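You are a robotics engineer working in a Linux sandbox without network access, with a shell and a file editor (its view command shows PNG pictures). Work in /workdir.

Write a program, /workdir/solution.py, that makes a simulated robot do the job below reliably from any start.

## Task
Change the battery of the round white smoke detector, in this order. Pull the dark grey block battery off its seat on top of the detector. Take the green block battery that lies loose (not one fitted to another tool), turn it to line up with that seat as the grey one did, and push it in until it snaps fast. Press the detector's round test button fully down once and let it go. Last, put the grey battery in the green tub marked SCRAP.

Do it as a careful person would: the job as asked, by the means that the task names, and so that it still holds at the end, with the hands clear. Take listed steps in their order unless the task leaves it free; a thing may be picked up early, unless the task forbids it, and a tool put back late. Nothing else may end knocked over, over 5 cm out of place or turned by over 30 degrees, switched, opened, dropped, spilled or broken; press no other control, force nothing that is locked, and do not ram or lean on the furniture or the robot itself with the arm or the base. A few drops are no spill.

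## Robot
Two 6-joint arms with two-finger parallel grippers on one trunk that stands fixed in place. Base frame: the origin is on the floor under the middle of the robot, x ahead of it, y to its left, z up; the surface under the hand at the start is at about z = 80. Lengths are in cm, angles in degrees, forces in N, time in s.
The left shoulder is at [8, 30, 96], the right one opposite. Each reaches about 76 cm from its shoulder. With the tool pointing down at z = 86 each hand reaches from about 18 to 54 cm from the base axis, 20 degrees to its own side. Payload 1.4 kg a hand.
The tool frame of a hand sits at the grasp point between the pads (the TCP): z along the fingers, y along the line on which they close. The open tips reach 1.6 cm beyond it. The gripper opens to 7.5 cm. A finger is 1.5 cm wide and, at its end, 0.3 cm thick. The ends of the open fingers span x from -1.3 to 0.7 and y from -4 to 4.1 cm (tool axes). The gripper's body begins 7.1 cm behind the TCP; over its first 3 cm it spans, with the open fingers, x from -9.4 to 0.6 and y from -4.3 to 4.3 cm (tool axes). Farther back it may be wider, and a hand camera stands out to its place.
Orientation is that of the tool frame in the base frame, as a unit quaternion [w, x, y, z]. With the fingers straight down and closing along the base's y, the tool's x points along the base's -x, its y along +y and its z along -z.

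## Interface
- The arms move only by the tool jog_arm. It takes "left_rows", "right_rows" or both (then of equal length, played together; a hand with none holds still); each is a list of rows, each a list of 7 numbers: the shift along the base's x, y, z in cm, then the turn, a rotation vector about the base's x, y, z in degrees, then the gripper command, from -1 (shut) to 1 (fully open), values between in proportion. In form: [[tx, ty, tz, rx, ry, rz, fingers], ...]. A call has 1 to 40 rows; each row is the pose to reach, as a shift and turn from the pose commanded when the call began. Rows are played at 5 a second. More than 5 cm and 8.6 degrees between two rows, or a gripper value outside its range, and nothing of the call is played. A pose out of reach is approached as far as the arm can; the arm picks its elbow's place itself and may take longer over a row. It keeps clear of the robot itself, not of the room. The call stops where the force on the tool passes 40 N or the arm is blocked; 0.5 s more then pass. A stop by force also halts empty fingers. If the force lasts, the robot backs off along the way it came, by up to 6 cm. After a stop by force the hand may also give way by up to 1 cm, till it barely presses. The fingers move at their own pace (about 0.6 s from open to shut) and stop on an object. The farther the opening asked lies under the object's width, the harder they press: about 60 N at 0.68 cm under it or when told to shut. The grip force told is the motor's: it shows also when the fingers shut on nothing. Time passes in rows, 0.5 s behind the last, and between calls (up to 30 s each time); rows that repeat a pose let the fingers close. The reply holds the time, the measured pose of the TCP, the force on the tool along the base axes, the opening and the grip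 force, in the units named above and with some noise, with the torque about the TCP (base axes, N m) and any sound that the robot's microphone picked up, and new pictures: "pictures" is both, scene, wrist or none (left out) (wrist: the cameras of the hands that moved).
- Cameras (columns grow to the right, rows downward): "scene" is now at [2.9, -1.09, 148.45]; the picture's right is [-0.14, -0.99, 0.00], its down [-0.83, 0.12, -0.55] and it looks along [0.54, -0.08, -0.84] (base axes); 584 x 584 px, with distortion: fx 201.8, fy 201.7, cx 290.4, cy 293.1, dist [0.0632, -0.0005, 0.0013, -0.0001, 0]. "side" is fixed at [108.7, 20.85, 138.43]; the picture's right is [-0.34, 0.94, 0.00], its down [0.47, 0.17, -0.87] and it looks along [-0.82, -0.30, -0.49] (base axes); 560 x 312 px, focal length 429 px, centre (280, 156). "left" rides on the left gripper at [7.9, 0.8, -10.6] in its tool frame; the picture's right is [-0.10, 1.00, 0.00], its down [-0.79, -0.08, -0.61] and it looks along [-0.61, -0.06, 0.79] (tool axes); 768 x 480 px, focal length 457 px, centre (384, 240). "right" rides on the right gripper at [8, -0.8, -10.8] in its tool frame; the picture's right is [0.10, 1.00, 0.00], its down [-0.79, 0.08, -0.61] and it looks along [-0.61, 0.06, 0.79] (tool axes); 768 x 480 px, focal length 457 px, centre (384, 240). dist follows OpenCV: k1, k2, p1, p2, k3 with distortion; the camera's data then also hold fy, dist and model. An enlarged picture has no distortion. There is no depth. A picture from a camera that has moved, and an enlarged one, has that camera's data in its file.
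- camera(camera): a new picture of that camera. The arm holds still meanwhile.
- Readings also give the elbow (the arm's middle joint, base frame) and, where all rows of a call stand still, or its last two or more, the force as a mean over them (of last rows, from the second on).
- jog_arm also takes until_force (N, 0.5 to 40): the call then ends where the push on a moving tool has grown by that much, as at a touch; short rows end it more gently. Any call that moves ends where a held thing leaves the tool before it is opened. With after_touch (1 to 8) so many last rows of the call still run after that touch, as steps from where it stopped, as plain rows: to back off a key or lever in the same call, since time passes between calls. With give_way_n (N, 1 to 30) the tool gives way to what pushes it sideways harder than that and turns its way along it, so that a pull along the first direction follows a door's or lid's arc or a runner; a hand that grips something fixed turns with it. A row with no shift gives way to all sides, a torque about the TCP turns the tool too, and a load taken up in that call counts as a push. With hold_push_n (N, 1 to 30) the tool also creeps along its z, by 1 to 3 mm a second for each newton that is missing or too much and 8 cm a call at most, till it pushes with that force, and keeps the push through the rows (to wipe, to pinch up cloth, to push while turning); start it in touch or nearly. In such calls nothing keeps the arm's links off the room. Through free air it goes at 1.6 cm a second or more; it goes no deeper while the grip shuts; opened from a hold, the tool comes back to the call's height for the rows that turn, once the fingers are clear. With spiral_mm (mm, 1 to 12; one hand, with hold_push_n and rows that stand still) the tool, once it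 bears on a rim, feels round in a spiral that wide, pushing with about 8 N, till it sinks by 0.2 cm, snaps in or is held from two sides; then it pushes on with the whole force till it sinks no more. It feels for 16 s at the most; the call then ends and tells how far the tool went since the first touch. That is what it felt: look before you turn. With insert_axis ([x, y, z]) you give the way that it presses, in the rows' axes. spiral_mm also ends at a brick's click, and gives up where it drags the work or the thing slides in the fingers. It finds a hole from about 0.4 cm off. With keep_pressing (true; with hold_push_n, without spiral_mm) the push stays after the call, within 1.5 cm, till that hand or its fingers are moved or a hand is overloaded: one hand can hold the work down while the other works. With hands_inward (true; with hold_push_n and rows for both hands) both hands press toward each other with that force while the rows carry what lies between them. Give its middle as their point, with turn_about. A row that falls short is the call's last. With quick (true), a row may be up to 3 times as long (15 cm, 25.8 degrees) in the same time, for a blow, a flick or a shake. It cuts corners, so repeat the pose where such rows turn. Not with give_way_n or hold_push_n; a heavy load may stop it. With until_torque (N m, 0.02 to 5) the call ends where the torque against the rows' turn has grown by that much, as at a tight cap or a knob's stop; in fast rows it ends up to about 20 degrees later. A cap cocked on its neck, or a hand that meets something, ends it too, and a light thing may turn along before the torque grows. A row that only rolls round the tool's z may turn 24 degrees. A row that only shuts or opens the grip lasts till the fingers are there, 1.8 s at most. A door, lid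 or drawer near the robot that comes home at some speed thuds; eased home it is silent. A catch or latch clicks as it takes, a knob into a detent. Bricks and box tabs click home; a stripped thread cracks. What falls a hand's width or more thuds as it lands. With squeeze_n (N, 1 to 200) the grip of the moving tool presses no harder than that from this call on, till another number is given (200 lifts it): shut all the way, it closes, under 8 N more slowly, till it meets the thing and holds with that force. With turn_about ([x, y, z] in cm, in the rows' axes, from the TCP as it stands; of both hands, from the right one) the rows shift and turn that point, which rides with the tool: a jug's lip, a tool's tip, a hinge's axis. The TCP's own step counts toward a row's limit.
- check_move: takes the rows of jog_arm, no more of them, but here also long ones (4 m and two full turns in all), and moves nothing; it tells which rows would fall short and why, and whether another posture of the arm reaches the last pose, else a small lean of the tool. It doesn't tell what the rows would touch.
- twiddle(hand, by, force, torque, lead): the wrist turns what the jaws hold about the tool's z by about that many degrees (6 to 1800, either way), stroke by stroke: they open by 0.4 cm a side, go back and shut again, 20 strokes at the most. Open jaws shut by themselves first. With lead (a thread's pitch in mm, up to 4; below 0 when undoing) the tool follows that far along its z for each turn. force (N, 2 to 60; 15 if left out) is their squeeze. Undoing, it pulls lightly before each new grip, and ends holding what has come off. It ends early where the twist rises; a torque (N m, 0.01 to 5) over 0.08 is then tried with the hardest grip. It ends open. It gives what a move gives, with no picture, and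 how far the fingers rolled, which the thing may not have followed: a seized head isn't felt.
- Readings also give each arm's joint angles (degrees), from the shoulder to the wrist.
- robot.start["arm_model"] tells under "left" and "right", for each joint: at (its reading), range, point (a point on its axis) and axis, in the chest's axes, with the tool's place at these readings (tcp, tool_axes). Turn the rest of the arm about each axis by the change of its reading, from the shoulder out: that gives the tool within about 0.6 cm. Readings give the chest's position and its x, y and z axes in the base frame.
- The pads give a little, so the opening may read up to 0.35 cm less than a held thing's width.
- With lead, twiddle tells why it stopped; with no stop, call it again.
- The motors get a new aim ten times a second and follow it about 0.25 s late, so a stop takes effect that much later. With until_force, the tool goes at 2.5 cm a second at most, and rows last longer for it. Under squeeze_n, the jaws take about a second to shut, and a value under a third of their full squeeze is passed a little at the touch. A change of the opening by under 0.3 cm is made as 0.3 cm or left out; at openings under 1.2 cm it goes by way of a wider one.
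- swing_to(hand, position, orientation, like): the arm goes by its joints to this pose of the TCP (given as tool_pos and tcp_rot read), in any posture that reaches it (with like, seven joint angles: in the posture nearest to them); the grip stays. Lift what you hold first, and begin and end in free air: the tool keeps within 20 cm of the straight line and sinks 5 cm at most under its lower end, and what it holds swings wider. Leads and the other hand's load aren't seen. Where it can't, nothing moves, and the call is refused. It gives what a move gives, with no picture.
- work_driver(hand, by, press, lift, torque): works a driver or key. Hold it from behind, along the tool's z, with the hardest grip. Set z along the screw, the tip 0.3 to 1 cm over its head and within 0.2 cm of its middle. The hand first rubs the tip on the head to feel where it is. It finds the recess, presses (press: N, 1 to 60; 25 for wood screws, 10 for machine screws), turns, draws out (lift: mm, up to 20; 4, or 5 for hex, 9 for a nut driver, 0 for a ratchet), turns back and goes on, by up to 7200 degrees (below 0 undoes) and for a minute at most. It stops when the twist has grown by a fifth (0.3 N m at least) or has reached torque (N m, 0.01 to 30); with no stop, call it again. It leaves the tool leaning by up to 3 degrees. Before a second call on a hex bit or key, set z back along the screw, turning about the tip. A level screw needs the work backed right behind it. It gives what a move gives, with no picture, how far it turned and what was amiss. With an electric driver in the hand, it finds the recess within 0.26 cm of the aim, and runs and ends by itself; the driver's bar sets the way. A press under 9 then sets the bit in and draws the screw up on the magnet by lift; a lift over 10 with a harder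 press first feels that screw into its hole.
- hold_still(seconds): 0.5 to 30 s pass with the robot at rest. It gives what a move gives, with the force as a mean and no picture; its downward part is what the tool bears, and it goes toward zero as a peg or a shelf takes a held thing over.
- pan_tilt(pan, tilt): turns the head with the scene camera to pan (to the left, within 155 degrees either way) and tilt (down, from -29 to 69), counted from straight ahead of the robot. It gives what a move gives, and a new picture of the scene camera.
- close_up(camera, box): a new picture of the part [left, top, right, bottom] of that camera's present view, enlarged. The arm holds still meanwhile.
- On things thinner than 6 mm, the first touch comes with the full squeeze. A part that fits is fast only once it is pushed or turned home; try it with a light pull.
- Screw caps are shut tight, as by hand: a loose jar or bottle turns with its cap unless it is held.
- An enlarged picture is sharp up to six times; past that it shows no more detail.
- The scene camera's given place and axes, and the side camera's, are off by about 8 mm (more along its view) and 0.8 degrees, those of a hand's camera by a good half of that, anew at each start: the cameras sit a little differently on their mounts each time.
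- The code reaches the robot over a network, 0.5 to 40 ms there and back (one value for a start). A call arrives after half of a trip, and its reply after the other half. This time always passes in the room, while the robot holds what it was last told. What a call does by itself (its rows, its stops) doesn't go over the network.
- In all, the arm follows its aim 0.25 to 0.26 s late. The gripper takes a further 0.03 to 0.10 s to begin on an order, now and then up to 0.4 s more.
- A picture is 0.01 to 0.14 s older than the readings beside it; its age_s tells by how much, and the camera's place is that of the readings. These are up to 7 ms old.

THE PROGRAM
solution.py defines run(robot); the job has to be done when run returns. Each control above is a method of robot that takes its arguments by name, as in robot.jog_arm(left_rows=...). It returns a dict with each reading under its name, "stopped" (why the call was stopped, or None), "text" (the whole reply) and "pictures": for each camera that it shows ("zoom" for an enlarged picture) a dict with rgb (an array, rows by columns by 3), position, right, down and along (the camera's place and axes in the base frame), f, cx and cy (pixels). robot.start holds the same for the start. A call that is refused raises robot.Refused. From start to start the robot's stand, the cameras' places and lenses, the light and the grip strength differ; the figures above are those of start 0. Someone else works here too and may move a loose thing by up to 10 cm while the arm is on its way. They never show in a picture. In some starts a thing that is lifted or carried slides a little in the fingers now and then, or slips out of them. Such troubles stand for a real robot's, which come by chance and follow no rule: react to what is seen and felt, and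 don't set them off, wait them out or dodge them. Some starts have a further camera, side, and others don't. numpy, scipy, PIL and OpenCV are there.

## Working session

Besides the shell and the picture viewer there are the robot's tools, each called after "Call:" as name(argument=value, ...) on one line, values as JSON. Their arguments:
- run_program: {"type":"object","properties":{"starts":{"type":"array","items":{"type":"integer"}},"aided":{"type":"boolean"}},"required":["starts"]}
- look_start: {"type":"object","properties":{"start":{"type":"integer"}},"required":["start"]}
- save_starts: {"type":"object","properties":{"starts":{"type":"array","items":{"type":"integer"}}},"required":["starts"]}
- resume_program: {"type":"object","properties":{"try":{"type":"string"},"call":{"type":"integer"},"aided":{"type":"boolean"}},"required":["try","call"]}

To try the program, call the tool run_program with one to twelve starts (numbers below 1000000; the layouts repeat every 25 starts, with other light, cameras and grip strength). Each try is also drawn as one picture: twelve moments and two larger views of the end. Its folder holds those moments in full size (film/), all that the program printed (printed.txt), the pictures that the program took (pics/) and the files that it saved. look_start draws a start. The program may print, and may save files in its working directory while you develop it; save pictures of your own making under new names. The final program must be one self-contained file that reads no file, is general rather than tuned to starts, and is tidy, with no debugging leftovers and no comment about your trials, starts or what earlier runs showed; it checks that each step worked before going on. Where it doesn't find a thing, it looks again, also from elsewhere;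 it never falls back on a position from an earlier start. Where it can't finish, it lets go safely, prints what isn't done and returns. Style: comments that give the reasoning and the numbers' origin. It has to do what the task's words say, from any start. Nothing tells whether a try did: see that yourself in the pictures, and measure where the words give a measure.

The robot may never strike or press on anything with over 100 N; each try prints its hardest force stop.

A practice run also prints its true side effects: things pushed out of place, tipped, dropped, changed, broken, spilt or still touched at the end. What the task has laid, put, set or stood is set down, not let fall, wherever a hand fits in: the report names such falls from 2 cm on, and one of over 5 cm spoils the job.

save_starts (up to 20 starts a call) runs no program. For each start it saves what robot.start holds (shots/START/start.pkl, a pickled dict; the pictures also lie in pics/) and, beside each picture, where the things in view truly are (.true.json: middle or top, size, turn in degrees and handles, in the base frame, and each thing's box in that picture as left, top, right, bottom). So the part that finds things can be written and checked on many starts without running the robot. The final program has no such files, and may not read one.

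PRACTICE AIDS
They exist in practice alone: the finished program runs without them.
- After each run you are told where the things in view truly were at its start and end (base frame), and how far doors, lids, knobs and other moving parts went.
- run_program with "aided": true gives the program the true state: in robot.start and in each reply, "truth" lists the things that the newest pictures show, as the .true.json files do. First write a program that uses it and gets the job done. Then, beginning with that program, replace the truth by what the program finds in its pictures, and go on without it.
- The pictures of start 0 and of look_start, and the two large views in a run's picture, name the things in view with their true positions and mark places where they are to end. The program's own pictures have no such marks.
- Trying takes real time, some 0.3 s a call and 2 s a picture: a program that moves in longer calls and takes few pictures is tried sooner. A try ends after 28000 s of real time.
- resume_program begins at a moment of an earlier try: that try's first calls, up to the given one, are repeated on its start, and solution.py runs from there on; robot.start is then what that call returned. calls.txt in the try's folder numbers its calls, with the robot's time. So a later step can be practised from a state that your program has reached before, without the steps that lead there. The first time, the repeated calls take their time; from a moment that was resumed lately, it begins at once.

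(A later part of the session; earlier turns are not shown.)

```bash
cd /workdir; grep -v mount $(ls -d runs/* | tail -1)/log.txt | cut -c1-200
```

```text
[1 t173] let_go []
[1 t173] survey []
[4 t177]   above smoke detector 0.88/1.00 [45.42  5.64 80.  ] [0. 0. 1.] | true [45.0, 5.1, 81.5] y1.0 t0 o001
[5 t177]   above scrap tub 1.00/1.00 [ 47.53 -22.87  83.5 ] [0.  0.  0.3] | true [47.0, -23.0, 83.5] y-90.0 t0 o002
[6 t177]   above grey battery 0.28/1.00 [46.27 -2.13 81.3 ] [ 73.5 -62.2 -62.2] | true [45.4, -15.4, 81.2] y3.0 t180 o003
[7 t177]   locate grey battery 0.73/1.00 [66.46 17.24 81.87] [  3.2 -13.6  -3.2] d [  0.6  -0.2   0.6   3.  -13.4  -3.4] | true [45.4, -15.4, 81.2] y3.0 t180 o004
[7 t177]   above grey battery 0.73/1.00 [67.42 17.5  80.85] [ 0.   0.  -3.2] | true [45.4, -15.4, 81.2] y3.0 t180 o005
[8 t177]   locate grey battery 0.70/1.00 [66.92 17.33 81.49] [  1.6 -10.7  -2.5] d [  0.4  -0.1   0.3   1.6 -10.6  -2.1] | true [45.4, -15.4, 81.2] y3.0 t180 o006
[8 t177]   above grey battery 0.70/1.00 [67.52 17.5  80.85] [ 0.   0.  -2.5] | true [45.4, -15.4, 81.2] y3.0 t180 o007
[9 t177]   above grey battery 1.00/0.32 [ 44.02 -19.66  80.85] [ -0.    0.  -91.3] | true [45.4, -15.4, 81.2] y3.0 t180 o008
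[10 t177]   above grey battery 0.00/0.00 [ 43.5  -17.66  81.3 ] [ 73.4 -62.5 -62.5] | true [45.4, -15.4, 81.2] y3.0 t180 o009
[11 t177]   above grey battery 0.00/0.00 [ 45.11 -36.04  81.3 ] [ 89.  -15.9 -15.9] | true [45.4, -15.4, 81.2] y3.0 t180 o010
[11 t177] peer_into_tub []
[13 t187]   locate scrap tub 0.82/0.52 [ 48.42 -24.7   82.91] [ 0.6  0.4 -0.2] d [ 0.9 -1.8 -0.6  0.6  0.4 -0.5] | true [47.0, -23.0, 83.5] y-90.0 t0 o011
[13 t187]     align right [ 0.89 -0.83 -0.42] [-7.   0.7 -1. ]
[13 t187]   locate grey battery 0.78/1.00 [ 47.56 -22.43  81.56] [-13.   85.2  15. ] d [ 0.1 -0.   0.5 -3.7  0.8  2.2] | true [45.4, -15.4, 81.2] y3.0 t180 o012
[13 t187]   locate grey battery 0.75/1.00 [ 51.1  -22.62  80.6 ] [-24.2  81.9  30.9] d [ 0.3 -0.3 -0.3  0.  -5.5  4.9] | true [45.4, -15.4, 81.2] y3.0 t180 o013
[13 t187]   locate grey battery 0.79/1.00 [ 47.48 -22.38  81.19] [-8.8 88.1 19.9] d [-3.1 -0.2  0.3  1.5 -2.3  2.8] | true [45.4, -15.4, 81.2] y3.0 t180 o014
[13 t187]   locate grey battery 0.69/1.00 [ 47.44 -24.07  81.05] [ 29.6  84.6 -21.3] d [-0.1  0.  -0.3  3.1  0.9 -3.5] | true [45.4, -15.4, 81.2] y3.0 t180 o015
[13 t187]     find_in_tub True [ 47.48 -22.38  81.19] [45.4, -15.4, 81.2] y3.0 t180
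[15 t192]   above green battery 1.00/1.00 [45.46  7.68 83.85] [ 0.  -0.   0.5] | true [45.0, 7.1, 83.9] y0.0 t0 o016
[15 t192]     oriented [45.46  7.68 83.85] [ 0.  -0.   0.5]
[15 t192] >> done: pull off the grey battery
[15 t192] let_go []
[15 t192] fit_new []
[15 t192] >> done: snap in the green battery
[15 t192] let_go []
[15 t192] press_button []
[15 t192] >> done: press the test button
[15 t192] let_go []
[15 t192] scrap_old []
[15 t192] pick_from_tub ['right']
[17 t197]   locate scrap tub 1.00/0.41 [ 48.43 -24.29  83.55] [-1.  -0.6  2.3] d [ 0.   0.4  0.  -1.  -0.6  2.5] | true [47.0, -23.0, 83.5] y-90.0 t0 o017
[17 t197]     align right [ 0.97 -0.95 -0.45] [-6.   1.4 -1. ]
[18 t197]   locate grey battery 0.42/1.00 [ 47.22 -22.2   81.05] [-13.2  88.5  22.7] d [-0.2 -0.2 -0.1 -1.1  0.3  2.1] | true [45.4, -15.4, 81.2] y3.0 t180 o018
[18 t197]   locate grey battery 0.67/1.00 [ 49.3  -22.19  82.31] [ 6.  60.  40.4] d [  1.9  -0.2   1.1  28.6 -20.7   2. ] | true [45.4, -15.4, 81.2] y3.0 t180 o019
[18 t197]   locate grey battery 0.75/1.00 [ 49.48 -21.19  82.21] [ 89.8  81.3 -19.8] d [  2.1   0.8   1.   31.9 -16.7  -4.8] | true [45.4, -15.4, 81.2] y3.0 t180 o020
[18 t197]   locate grey battery 0.61/1.00 [ 45.75 -18.39  83.89] [  43.7 -159.1   -3.7] d [-1.6  3.6  2.7 -7.1 14.  10.7] | true [45.4, -15.4, 81.2] y3.0 t180 o021
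[18 t197] >> setback: the grey battery is not where it was
[18 t197] let_go []
[18 t197] survey []
[21 t200]   above smoke detector 0.89/1.00 [45.43  5.64 80.  ] [0. 0. 1.] | true [45.0, 5.1, 81.5] y1.0 t0 o022
[22 t200]   above scrap tub 1.00/1.00 [ 47.53 -22.87  83.5 ] [0.  0.  0.3] | true [47.0, -23.0, 83.5] y-90.0 t0 o023
[23 t200]   above grey battery 1.00/0.32 [ 44.05 -19.61  80.85] [ -0.    0.  -91.3] | true [45.4, -15.4, 81.2] y3.0 t180 o024
[24 t200]   locate grey battery 0.75/1.00 [66.6  17.19 81.94] [-1.6 -2.2 -0.8] d [ 0.7 -0.2  0.6 -1.8 -2.  -0.9] | true [45.4, -15.4, 81.2] y3.0 t180 o025
[24 t200]   above grey battery 0.75/1.00 [67.63 17.47 80.85] [ 0.  -0.  -0.8] | true [45.4, -15.4, 81.2] y3.0 t180 o026
[25 t200]   locate grey battery 0.73/1.00 [67.01 17.34 81.46] [ 1.3 -8.2 -2. ] d [ 0.5 -0.1  0.3  1.4 -8.  -1.7] | true [45.4, -15.4, 81.2] y3.0 t180 o027
[25 t200]   above grey battery 0.73/1.00 [67.58 17.5  80.85] [ 0.  0. -2.] | true [45.4, -15.4, 81.2] y3.0 t180 o028
[26 t200]   above grey battery 1.00/0.29 [ 43.76 -19.56  80.85] [ -0.    0.  -91.2] | true [45.4, -15.4, 81.2] y3.0 t180 o029
[27 t200]   above grey battery 0.00/0.00 [ 43.5  -17.66  81.3 ] [ 73.4 -62.5 -62.5] | true [45.4, -15.4, 81.2] y3.0 t180 o030
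[28 t200]   above grey battery 0.00/0.00 [ 45.79 -35.09  81.3 ] [90.   0.3  0.3] | true [45.4, -15.4, 81.2] y3.0 t180 o031
[28 t200] peer_into_tub []
[30 t209]   locate scrap tub 0.79/0.44 [ 48.39 -24.07  83.64] [-0.7 -0.2  0.1] d [ 0.9 -1.2  0.1 -0.7 -0.2 -0.2] | true [47.0, -23.0, 83.5] y-90.0 t0 o032
[30 t209]     align right [ 1.   -1.05 -0.56] [-5.3  1.7 -0.9]
[30 t209]   locate grey battery 0.75/1.00 [ 50.09 -20.49  81.03] [-4.2 85.8 21. ] d [-0.4  0.5  0.1  4.  -6.5 14.6] | true [45.4, -15.4, 81.2] y3.0 t180 o033
[30 t209]   locate grey battery 0.75/1.00 [ 47.55 -29.44  81.23] [-26.4  93.   15.2] d [ -0.1  -0.    0.4 -10.1  -4.5  -0.2] | true [45.4, -15.4, 81.2] y3.0 t180 o034
[30 t209]   locate grey battery 0.78/1.00 [ 47.52 -29.42  80.81] [-21.1  94.2  21.2] d [ -0.1  -0.5   0.2  -6.3  -1.7 -15.2] | true [45.4, -15.4, 81.2] y3.0 t180 o035
[30 t209]   locate grey battery 0.79/1.00 [ 47.43 -22.25  81.27] [-8.  88.5 20.7] d [ -3.   -0.5   0.3   2.3  -0.1 -12.4] | true [45.4, -15.4, 81.2] y3.0 t180 o036
[30 t209]     find_in_tub True [ 47.43 -22.25  81.27] [45.4, -15.4, 81.2] y3.0 t180
[32 t214]   above green battery 1.00/1.00 [45.46  7.68 83.85] [ 0.  -0.   0.4] | true [45.0, 7.1, 83.9] y0.0 t0 o037
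[32 t214]     oriented [45.46  7.68 83.85] [ 0.  -0.   0.4]
[32 t214] scrap_old []
[32 t214] pick_from_tub ['right']
[34 t217]   locate scrap tub 1.00/0.44 [ 48.4  -23.84  83.25] [-0.9 -1.8  0.1] d [ 0.   0.2 -0.3 -0.9 -1.8  0. ] | true [47.0, -23.0, 83.5] y-90.0 t0 o038
[34 t217]     align right [ 1.22 -1.16 -0.28] [-4.4  3.4 -0.8]
[35 t217]   locate grey battery 0.42/1.00 [ 47.67 -22.9   80.96] [-10.1  88.4  20.5] d [ 0.2 -0.9 -0.3 -1.5 -0.4  1.1] | true [45.4, -15.4, 81.2] y3.0 t180 o039
[35 t217]   locate grey battery 0.69/1.00 [ 47.73 -21.5   82.1 ] [ 2.5 93.7  2.8] d [  0.3   0.5   0.8  -5.4   4.7 -17.8] | true [45.4, -15.4, 81.2] y3.0 t180 o040
[35 t217]   locate grey battery 0.68/1.00 [ 49.44 -21.2   82.44] [ 91.7  85.6 -18.6] d [  2.    0.8   1.2  34.4 -15.1  -2.6] | true [45.4, -15.4, 81.2] y3.0 t180 o041
[35 t217]   locate grey battery 0.49/1.00 [ 46.05 -17.61  83.33] [  29.2 -156.8  -19.7] d [-1.4  4.4  2.1  2.8 20.2  4.1] | true [45.4, -15.4, 81.2] y3.0 t180 o042
[35 t217] >> setback: the grey battery is not where it was
[35 t217] let_go []
[35 t217] survey []
[38 t220]   above smoke detector 0.89/1.00 [45.43  5.65 80.  ] [0. 0. 1.] | true [45.0, 5.1, 81.5] y1.0 t0 o043
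[39 t220]   above scrap tub 1.00/1.00 [ 47.53 -22.87  83.5 ] [0.  0.  0.3] | true [47.0, -23.0, 83.5] y-90.0 t0 o044
[40 t220]   above grey battery 1.00/0.32 [ 44.06 -19.6   80.85] [ -0.    0.  -91.3] | true [45.4, -15.4, 81.2] y3.0 t180 o045
[41 t220]   locate grey battery 0.73/1.00 [66.59 17.23 81.89] [ 2.8 -5.4 -1.5] d [ 0.7 -0.2  0.6  2.6 -5.2 -1.7] | true [45.4, -15.4, 81.2] y3.0 t180 o046
[41 t220]   above grey battery 0.73/1.00 [67.58 17.5  80.85] [ 0.   0.  -1.5] | true [45.4, -15.4, 81.2] y3.0 t180 o047
[42 t220]   locate grey battery 0.75/1.00 [66.96 17.35 81.43] [  1.3 -11.6  -2.7] d [  0.4  -0.1   0.3   1.3 -11.4  -2.4] | true [45.4, -15.4, 81.2] y3.0 t180 o048
[42 t220]   above grey battery 0.75/1.00 [67.51 17.5  80.85] [ 0.   0.  -2.7] | true [45.4, -15.4, 81.2] y3.0 t180 o049
[43 t220]   above grey battery 1.00/0.29 [ 43.76 -19.56  80.85] [ -0.    0.  -91.2] | true [45.4, -15.4, 81.2] y3.0 t180 o050
[44 t220]   above grey battery 0.00/0.00 [ 43.5  -17.66  81.3 ] [ 73.4 -62.5 -62.5] | true [45.4, -15.4, 81.2] y3.0 t180 o051
[45 t220]   above grey battery 0.00/0.00 [ 45.79 -35.09  81.3 ] [90.   0.3  0.3] | true [45.4, -15.4, 81.2] y3.0 t180 o052
[45 t220] peer_into_tub []
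[47 t229]   locate scrap tub 0.81/0.45 [ 48.36 -23.71  83.81] [-0.3  0.3 -0.3] d [ 0.8 -0.8  0.3 -0.3  0.3 -0.6] | true [47.0, -23.0, 83.5] y-90.0 t0 o053
[47 t229]     align right [ 1.18 -1.21 -0.58] [-4.1  3.2 -0.8]
[47 t229]   locate grey battery 0.68/1.00 [ 50.55 -22.43  80.55] [-1.1 87.1 17.4] d [ 0.2 -1.7 -0.4  3.7 -5.6 10.7] | true [45.4, -15.4, 81.2] y3.0 t180 o054
[47 t229]   locate grey battery 0.73/1.00 [ 47.37 -29.21  80.59] [-18.3  95.   23.3] d [-0.2  0.  -0.2 -0.4 -0.4 -0.5] | true [45.4, -15.4, 81.2] y3.0 t180 o055
[47 t229]   locate grey battery 0.69/1.00 [ 47.62 -22.92  80.62] [ 85.8 -51.4 -62.1] d [ 0.2 -1.  -0.6  6.1  4.6  3.2] | true [45.4, -15.4, 81.2] y3.0 t180 o056
[47 t229]   locate grey battery 0.77/1.00 [ 47.38 -29.22  80.55] [-18.5  94.8  23.6] d [ -0.2  -0.1  -0.2  -2.5  -0.1 -15.1] | true [45.4, -15.4, 81.2] y3.0 t180 o057
[47 t229]     find_in_tub True [ 47.38 -29.22  80.55] [45.4, -15.4, 81.2] y3.0 t180
[49 t234]   above green battery 1.00/1.00 [45.46  7.68 83.85] [ 0.  -0.   0.5] | true [45.0, 7.1, 83.9] y0.0 t0 o058
[49 t234]     oriented [45.46  7.68 83.85] [ 0.  -0.   0.5]
[49 t234] scrap_old []
[49 t234] pick_from_tub ['right']
[52 t240]   locate scrap tub 0.93/0.64 [ 47.98 -23.78  82.91] [-0.8 -0.6 -0.9] d [-0.4 -0.1 -0.6 -0.8 -0.6 -0.7] | true [47.0, -23.0, 83.5] y-90.0 t0 o059
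[52 t240]     align right [ 1.25 -1.29 -0.04] [-3.3  3.8 -0.8]
[53 t240]   locate grey battery 0.58/1.00 [ 46.53 -27.1   81.76] [-18.4  94.5  23.8] d [-0.4  2.2  1.2  0.3 -0.3  0.8] | true [45.4, -15.4, 81.2] y3.0 t180 o060
[53 t240]   locate grey battery 0.56/1.00 [ 46.5  -26.76  81.77] [-21.8 106.3  21.4] d [-0.4  2.5  1.2 -5.8 10.3  1.3] | true [45.4, -15.4, 81.2] y3.0 t180 o061
[53 t240]   locate grey battery 0.56/1.00 [ 46.85 -29.13  80.26] [ 46.8  88.4 -51.2] d [-0.1  0.1 -0.3  0.4  1.   2.4] | true [45.4, -15.4, 81.2] y3.0 t180 o062
[53 t240]   locate grey battery 0.00/0.00 [ 44.01 -34.24  79.1 ] [-18.9 142.7 -35.7] d [ -2.9  -5.   -1.4 -21.7 -44.2  -9.6] | true [45.4, -15.4, 81.2] y3.0 t180 o063
[54 t243]    settle r [0.2] [ 46.5  -27.12  88.68] err [-0.   -0.   -0.24  0.16  0.22  0.08] F [5.2, 0.9, 1.1] w 3.11
[54 t243] close_on ['right', 'the grey battery', (2, -1, 0)]
[60 t250] >> setback: the right hand does not get to its place
[60 t250] let_go []
[61 t251] survey []
[65 t258]   above smoke detector 0.89/1.00 [45.43  5.65 80.  ] [0. 0. 1.] | true [45.0, 5.1, 81.5] y1.0 t0 o064
[66 t258]   above scrap tub 1.00/1.00 [ 47.08 -22.95  83.5 ] [0.  0.  0.6] | true [46.5, -23.1, 83.5] y-90.0 t0 o065
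[67 t258]   locate grey battery 0.53/0.29 [ 44.04 -25.45  80.44] [ 42.5  73.9 -57.7] d [ -0.1  -0.2   0.  -10.5   1.1   3.4] | true [44.9, -15.5, 81.2] y3.0 t180 o066
[67 t258]   above grey battery 0.53/0.29 [ 42.93 -24.76  82.3 ] [ 50.9  79.2 -50.9] | true [44.9, -15.5, 81.2] y3.0 t180 o067
[68 t258]   locate grey battery 0.76/1.00 [66.78 17.29 81.66] [ 2.3 -7.8 -2. ] d [ 0.7 -0.1  0.6  2.3 -7.8 -2.4] | true [44.9, -15.5, 81.2] y3.0 t180 o068
[68 t258]   above grey battery 0.76/1.00 [67.55 17.5  80.85] [ 0.  0. -2.] | true [44.9, -15.5, 81.2] y3.0 t180 o069
[69 t258]   locate grey battery 0.71/1.00 [66.87 17.33 81.48] [  1.5 -14.   -3.2] d [  0.5  -0.1   0.5   1.5 -13.8  -3.6] | true [44.9, -15.5, 81.2] y3.0 t180 o070
[69 t258]   above grey battery 0.71/1.00 [67.46 17.5  80.85] [ 0.   0.  -3.2] | true [44.9, -15.5, 81.2] y3.0 t180 o071
[70 t258]   above grey battery 0.00/0.00 [ 44.82 -12.06  81.3 ] [89.7  9.   9. ] | true [44.9, -15.5, 81.2] y3.0 t180 o072
[71 t258]   above grey battery 0.00/0.00 [ 41.97 -27.77  80.85] [  0.    0.  -19.1] | true [44.9, -15.5, 81.2] y3.0 t180 o073
[72 t258]   above grey battery 0.47/1.00 [68.84 -9.56 82.3 ] [ 7.2 89.8 -7.2] | true [44.9, -15.5, 81.2] y3.0 t180 o074
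[72 t258] peer_into_tub []
[74 t267]   locate scrap tub 0.79/0.45 [ 47.81 -23.34  84.15] [-0.8  0.2 -0.8] d [ 0.7 -0.4  0.6 -0.8  0.2 -1.5] | true [46.5, -23.1, 83.5] y-90.0 t0 o075
[74 t267]     align right [ 1.22 -1.4  -0.67] [-2.5  3.6 -0.8]
[74 t267]   locate grey battery 0.65/1.00 [ 47.37 -26.31  81.67] [-13.9  92.9  -1.2] d [-0.8  0.1 -0.2 -1.8 -1.9 11.5] | true [44.9, -15.5, 81.2] y3.0 t180 o076
[74 t267]   locate grey battery 0.75/1.00 [ 47.59 -26.17  82.24] [-28.8  91.1  20.3] d [ -0.1   0.    0.5  -0.4  -6.6 -10.2] | true [44.9, -15.5, 81.2] y3.0 t180 o077
[74 t267]   locate grey battery 0.65/1.00 [ 46.13 -23.92  81.95] [ 80.3 -45.1 -36.8] d [-0.2  0.2  0.3 -3.   0.6  7.2] | true [44.9, -15.5, 81.2] y3.0 t180 o078
[74 t267]   locate grey battery 0.68/1.00 [ 48.28 -26.52  82.22] [  9.9  94.  -14. ] d [ 0.4 -0.2  0.4  5.2 -1.7  3.1] | true [44.9, -15.5, 81.2] y3.0 t180 o079
[74 t267]     find_in_tub True [ 47.59 -26.17  82.24] [44.9, -15.5, 81.2] y3.0 t180
[76 t272]   above green battery 1.00/1.00 [45.46  7.68 83.85] [ 0.  -0.   0.4] | true [45.0, 7.1, 83.9] y0.0 t0 o080
[76 t272]     oriented [45.46  7.68 83.85] [ 0.  -0.   0.4]
[76 t272] scrap_old []
[76 t272] pick_from_tub ['right']
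[78 t274]   locate scrap tub 1.00/0.61 [ 47.81 -23.77  83.07] [1.3 0.3 0. ] d [ 0.  -0.4 -0.4  1.3  0.3  0.8] | true [46.5, -23.1, 83.5] y-90.0 t0 o081
[78 t274]     align right [ 1.18 -1.21 -0.2 ] [-3.8  3.3 -0.8]
[79 t274]   locate grey battery 0.41/0.96 [ 45.33 -24.34  80.99] [-31.2  89.7  20.1] d [-2.3  2.3 -1.2 -1.2 -1.4  0.8] | true [44.9, -15.5, 81.2] y3.0 t180 o082
[79 t274]   locate grey battery 0.54/1.00 [ 46.32 -24.73  82.2 ] [-26.7  54.7  22. ] d [ -1.3   1.9  -0.   11.7 -33.6   4.2] | true [44.9, -15.5, 81.2] y3.0 t180 o083
[79 t274]   locate grey battery 0.55/1.00 [ 45.53 -24.47  81.8 ] [ 45.7  84.3 -47.7] d [-2.1  2.1 -0.4  6.5  1.4 -1.5] | true [44.9, -15.5, 81.2] y3.0 t180 o084
[79 t274]   locate grey battery 0.00/0.00 [ 44.1 -27.5  79.8] [-16.4 143.4 -38.9] d [ -3.5  -0.9  -2.4 -14.4 -40.6 -15.5] | true [44.9, -15.5, 81.2] y3.0 t180 o085
[79 t274] >> setback: the grey battery is not where it was
[79 t274] let_go []
[79 t274] survey []
[82 t278]   above smoke detector 0.89/1.00 [45.43  5.64 80.  ] [0. 0. 1.] | true [45.0, 5.1, 81.5] y1.0 t0 o086
[83 t278]   above scrap tub 1.00/1.00 [ 47.08 -22.95  83.5 ] [0.  0.  0.7] | true [46.5, -23.1, 83.5] y-90.0 t0 o087
[84 t278]   locate grey battery 0.88/0.77 [ 46.36 -27.04  80.48] [ 88.1 -62.9 -36.2] d [  0.1  -0.2   0.8  -0.7 -18.1  -2.9] | true [44.9, -15.5, 81.2] y3.0 t180 o088
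[84 t278]   above grey battery 0.88/0.77 [ 45.83 -26.71  81.3 ] [ 80. -49. -49.] | true [44.9, -15.5, 81.2] y3.0 t180 o089
[85 t278]   locate grey battery 0.75/1.00 [66.58 17.2  81.93] [-0.9 -3.  -1. ] d [ 0.7 -0.2  0.7 -1.1 -2.9 -1.1] | true [44.9, -15.5, 81.2] y3.0 t180 o090
[85 t278]   above grey battery 0.75/1.00 [67.61 17.47 80.85] [ 0. -0. -1.] | true [44.9, -15.5, 81.2] y3.0 t180 o091
[86 t278]   locate grey battery 0.68/1.00 [66.9  17.33 81.5 ] [  1.6 -11.5  -2.7] d [  0.4  -0.1   0.3   1.6 -11.3  -2.3] | true [44.9, -15.5, 81.2] y3.0 t180 o092
[86 t278]   above grey battery 0.68/1.00 [67.51 17.5  80.85] [ 0.   0.  -2.7] | true [44.9, -15.5, 81.2] y3.0 t180 o093
[87 t278]   above grey battery 0.00/0.00 [ 44.82 -12.06  81.3 ] [89.7  9.   9. ] | true [44.9, -15.5, 81.2] y3.0 t180 o094
[88 t278]   above grey battery 0.00/0.00 [ 41.97 -27.77  80.85] [  0.    0.  -19.1] | true [44.9, -15.5, 81.2] y3.0 t180 o095
[89 t278]   above grey battery 0.48/1.00 [70.43 -9.83 80.85] [ 0.   0.  -9.4] | true [44.9, -15.5, 81.2] y3.0 t180 o096
[89 t278] peer_into_tub []
[91 t287]   locate scrap tub 0.79/0.45 [ 47.81 -23.5   83.99] [-0.8  0.3 -0.5] d [ 0.7 -0.5  0.5 -0.8  0.2 -1.2] | true [46.5, -23.1, 83.5] y-90.0 t0 o097
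[91 t287]     align right [ 1.15 -1.33 -0.67] [-3.   3.1 -0.8]
[91 t287]   locate grey battery 0.74/0.66 [ 42.03 -22.96  81.78] [ -5.9   6.4 -77.3] d [-0.   0.2  0.  -1.3  1.4 -0.7] | true [44.9, -15.5, 81.2] y3.0 t180 o098
[91 t287]   locate grey battery 0.53/1.00 [ 47.88 -26.23  81.61] [ 4.3 99.3  0.2] d [-0.3  0.2 -0.2  9.7  3.2 -0.3] | true [44.9, -15.5, 81.2] y3.0 t180 o099
[91 t287]   locate grey battery 0.69/1.00 [ 47.48 -26.21  81.75] [-23.   92.4  21.9] d [ -0.2   0.    0.1   3.1  -4.2 -13.6] | true [44.9, -15.5, 81.2] y3.0 t180 o100
[91 t287]   locate grey battery 0.64/1.00 [ 47.73 -25.47  82.06] [ 26.9  99.7 -19.6] d [ -0.2   0.9   0.3  12.    3.6 -11.8] | true [44.9, -15.5, 81.2] y3.0 t180 o101
[91 t287]     find_in_tub False  [44.9, -15.5, 81.2] y3.0 t180
[92 t292] seek ['left', 'the grey battery']
[95 t294]   above grey battery 0.00/0.00 [ 44.78 -28.74  80.85] [  0.    0.  -92.8] | true [44.9, -15.5, 81.2] y3.0 t180 o102
[96 t294]   locate grey battery 0.77/1.00 [62.36 14.08 83.22] [88.9 -4.5 12.7] d [ -0.2   0.1   0.3  -0.4 -10.8   2.4] | true [44.9, -15.5, 81.2] y3.0 t180 o103
[96 t294]   above grey battery 0.77/1.00 [64.49 13.61 81.3 ] [89.9  4.1  4.1] | true [44.9, -15.5, 81.2] y3.0 t180 o104
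[97 t294]   locate grey battery 0.75/1.00 [62.42 14.01 82.95] [90.1 -1.3  6.8] d [-0.1  0.   0.2  0.2 -4.9  0.5] | true [44.9, -15.5, 81.2] y3.0 t180 o105
[97 t294]   above grey battery 0.75/1.00 [64.23 13.61 81.3 ] [90.   2.7  2.7] | true [44.9, -15.5, 81.2] y3.0 t180 o106
[98 t294]   locate grey battery 0.83/0.65 [72.48 28.98 81.28] [ 81.9 -64.9 -54.2] d [ 0.1  0.  -0.1  0.8 -8.9  3.7] | true [44.9, -15.5, 81.2] y3.0 t180 o107
[98 t294]   above grey battery 0.83/0.65 [72.44 28.97 81.3 ] [ 75.4 -58.7 -58.7] | true [44.9, -15.5, 81.2] y3.0 t180 o108
[99 t294]   locate grey battery 0.77/0.43 [ 70.14 -14.45  80.13] [ -4.1  -0.8 -41.9] d [-0.2  0.1 -0.3 -4.   0.7 -0. ] | true [44.9, -15.5, 81.2] y3.0 t180 o109
[99 t294]   above grey battery 0.77/0.43 [ 69.24 -13.62  80.85] [ -0.    0.  -41.9] | true [44.9, -15.5, 81.2] y3.0 t180 o110
[100 t294]   above grey battery 0.00/0.00 [49.58  8.67 82.3 ] [-45.7  81.3  45.7] | true [44.9, -15.5, 81.2] y3.0 t180 o111
[101 t300] seek ['right', 'the grey battery']
[104 t303]   above grey battery 0.00/0.00 [ 51.38 -28.87  82.3 ] [-38.5  83.9  38.5] | true [44.9, -15.5, 81.2] y3.0 t180 o112
[105 t303]   above grey battery 0.45/1.00 [63.02 18.38 81.3 ] [84.6 36.1 36.1] | true [44.9, -15.5, 81.2] y3.0 t180 o113
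[106 t303]   locate grey battery 0.68/1.00 [59.09 13.53 84.12] [ 31.9  86.8 -30.3] d [-0.5 -0.5  0.4  0.9 -0.   1.1] | true [44.9, -15.5, 81.2] y3.0 t180 o114
[106 t303]   above grey battery 0.68/1.00 [60.94 15.87 82.3 ] [ 31.   86.1 -31. ] | true [44.9, -15.5, 81.2] y3.0 t180 o115
[107 t303]   above grey battery 0.00/0.00 [56.55 -7.85 81.3 ] [89.8  6.7  6.7] | true [44.9, -15.5, 81.2] y3.0 t180 o116
[108 t303]   above grey battery 0.00/0.00 [57.96 -7.03 80.85] [0.  0.  8.6] | true [44.9, -15.5, 81.2] y3.0 t180 o117
[109 t303]   above grey battery 0.00/0.00 [58.09 -6.96 80.85] [ 0.  -0.   8.4] | true [44.9, -15.5, 81.2] y3.0 t180 o118
[110 t309] >> setback: the grey battery is not to be seen
[110 t309] let_go []
[110 t309] >> NOT DONE: put the grey battery in the tub
[110 t309] END real 410 {'pan_tilt': 4, 'npan_tilt': 1, 'jog_arm': 194, 'njog_arm': 33, 'close_up': 144, 'nclose_up': 63, 'camera': 20, 'ncamera': 13}
```

```bash
cd /workdir && ls dev && wc -l dev/p*.py dev/sol.py && ls runs | tail -15 && ls runs/030_start10 | head -50
```

```text
__pycache__
ana1.py
ana2.py
ana3.py
build.sh
cal1.py
cal2.py
cal3.py
dbg.py
ed.py
exp_drop.py
exp_tol.py
fits.pkl
hold_search.py
kin.py
lib.py
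mont.py
mot.py
p1_vision.py
p1b_scene.py
p2_arm.py
p3_job.py
plot.py
sol.py
sol_v1.py
t1.py
t2.py
t3.py
t4.py
t5.py
t6.py
t7.py
t8.py
vis.py
wrap.py
   414 dev/p1_vision.py
   215 dev/p1b_scene.py
   270 dev/p2_arm.py
   596 dev/p3_job.py
    12 dev/plot.py
  1495 dev/sol.py
  3002 total
022_start4
022_start7
022_start8
022_start9
023_start10
023_start4
023_start7
023_start9
024_start10
025_start10
026_start9
027_start9
028_start9
029_start10
030_start10
calls.txt
film
film.png
log.txt
o001.jpg
o002.jpg
o003.jpg
o004.jpg
o005.jpg
o006.jpg
o007.jpg
o008.jpg
o009.jpg
o010.jpg
o011.jpg
o012.jpg
o013.jpg
o014.jpg
o015.jpg
o016.jpg
o017.jpg
o018.jpg
o019.jpg
o020.jpg
o021.jpg
o022.jpg
o023.jpg
o024.jpg
o025.jpg
o026.jpg
o027.jpg
o028.jpg
o029.jpg
o030.jpg
o031.jpg
o032.jpg
o033.jpg
o034.jpg
o035.jpg
o036.jpg
o037.jpg
o038.jpg
o039.jpg
o040.jpg
o041.jpg
o042.jpg
o043.jpg
o044.jpg
o045.jpg
o046.jpg
```

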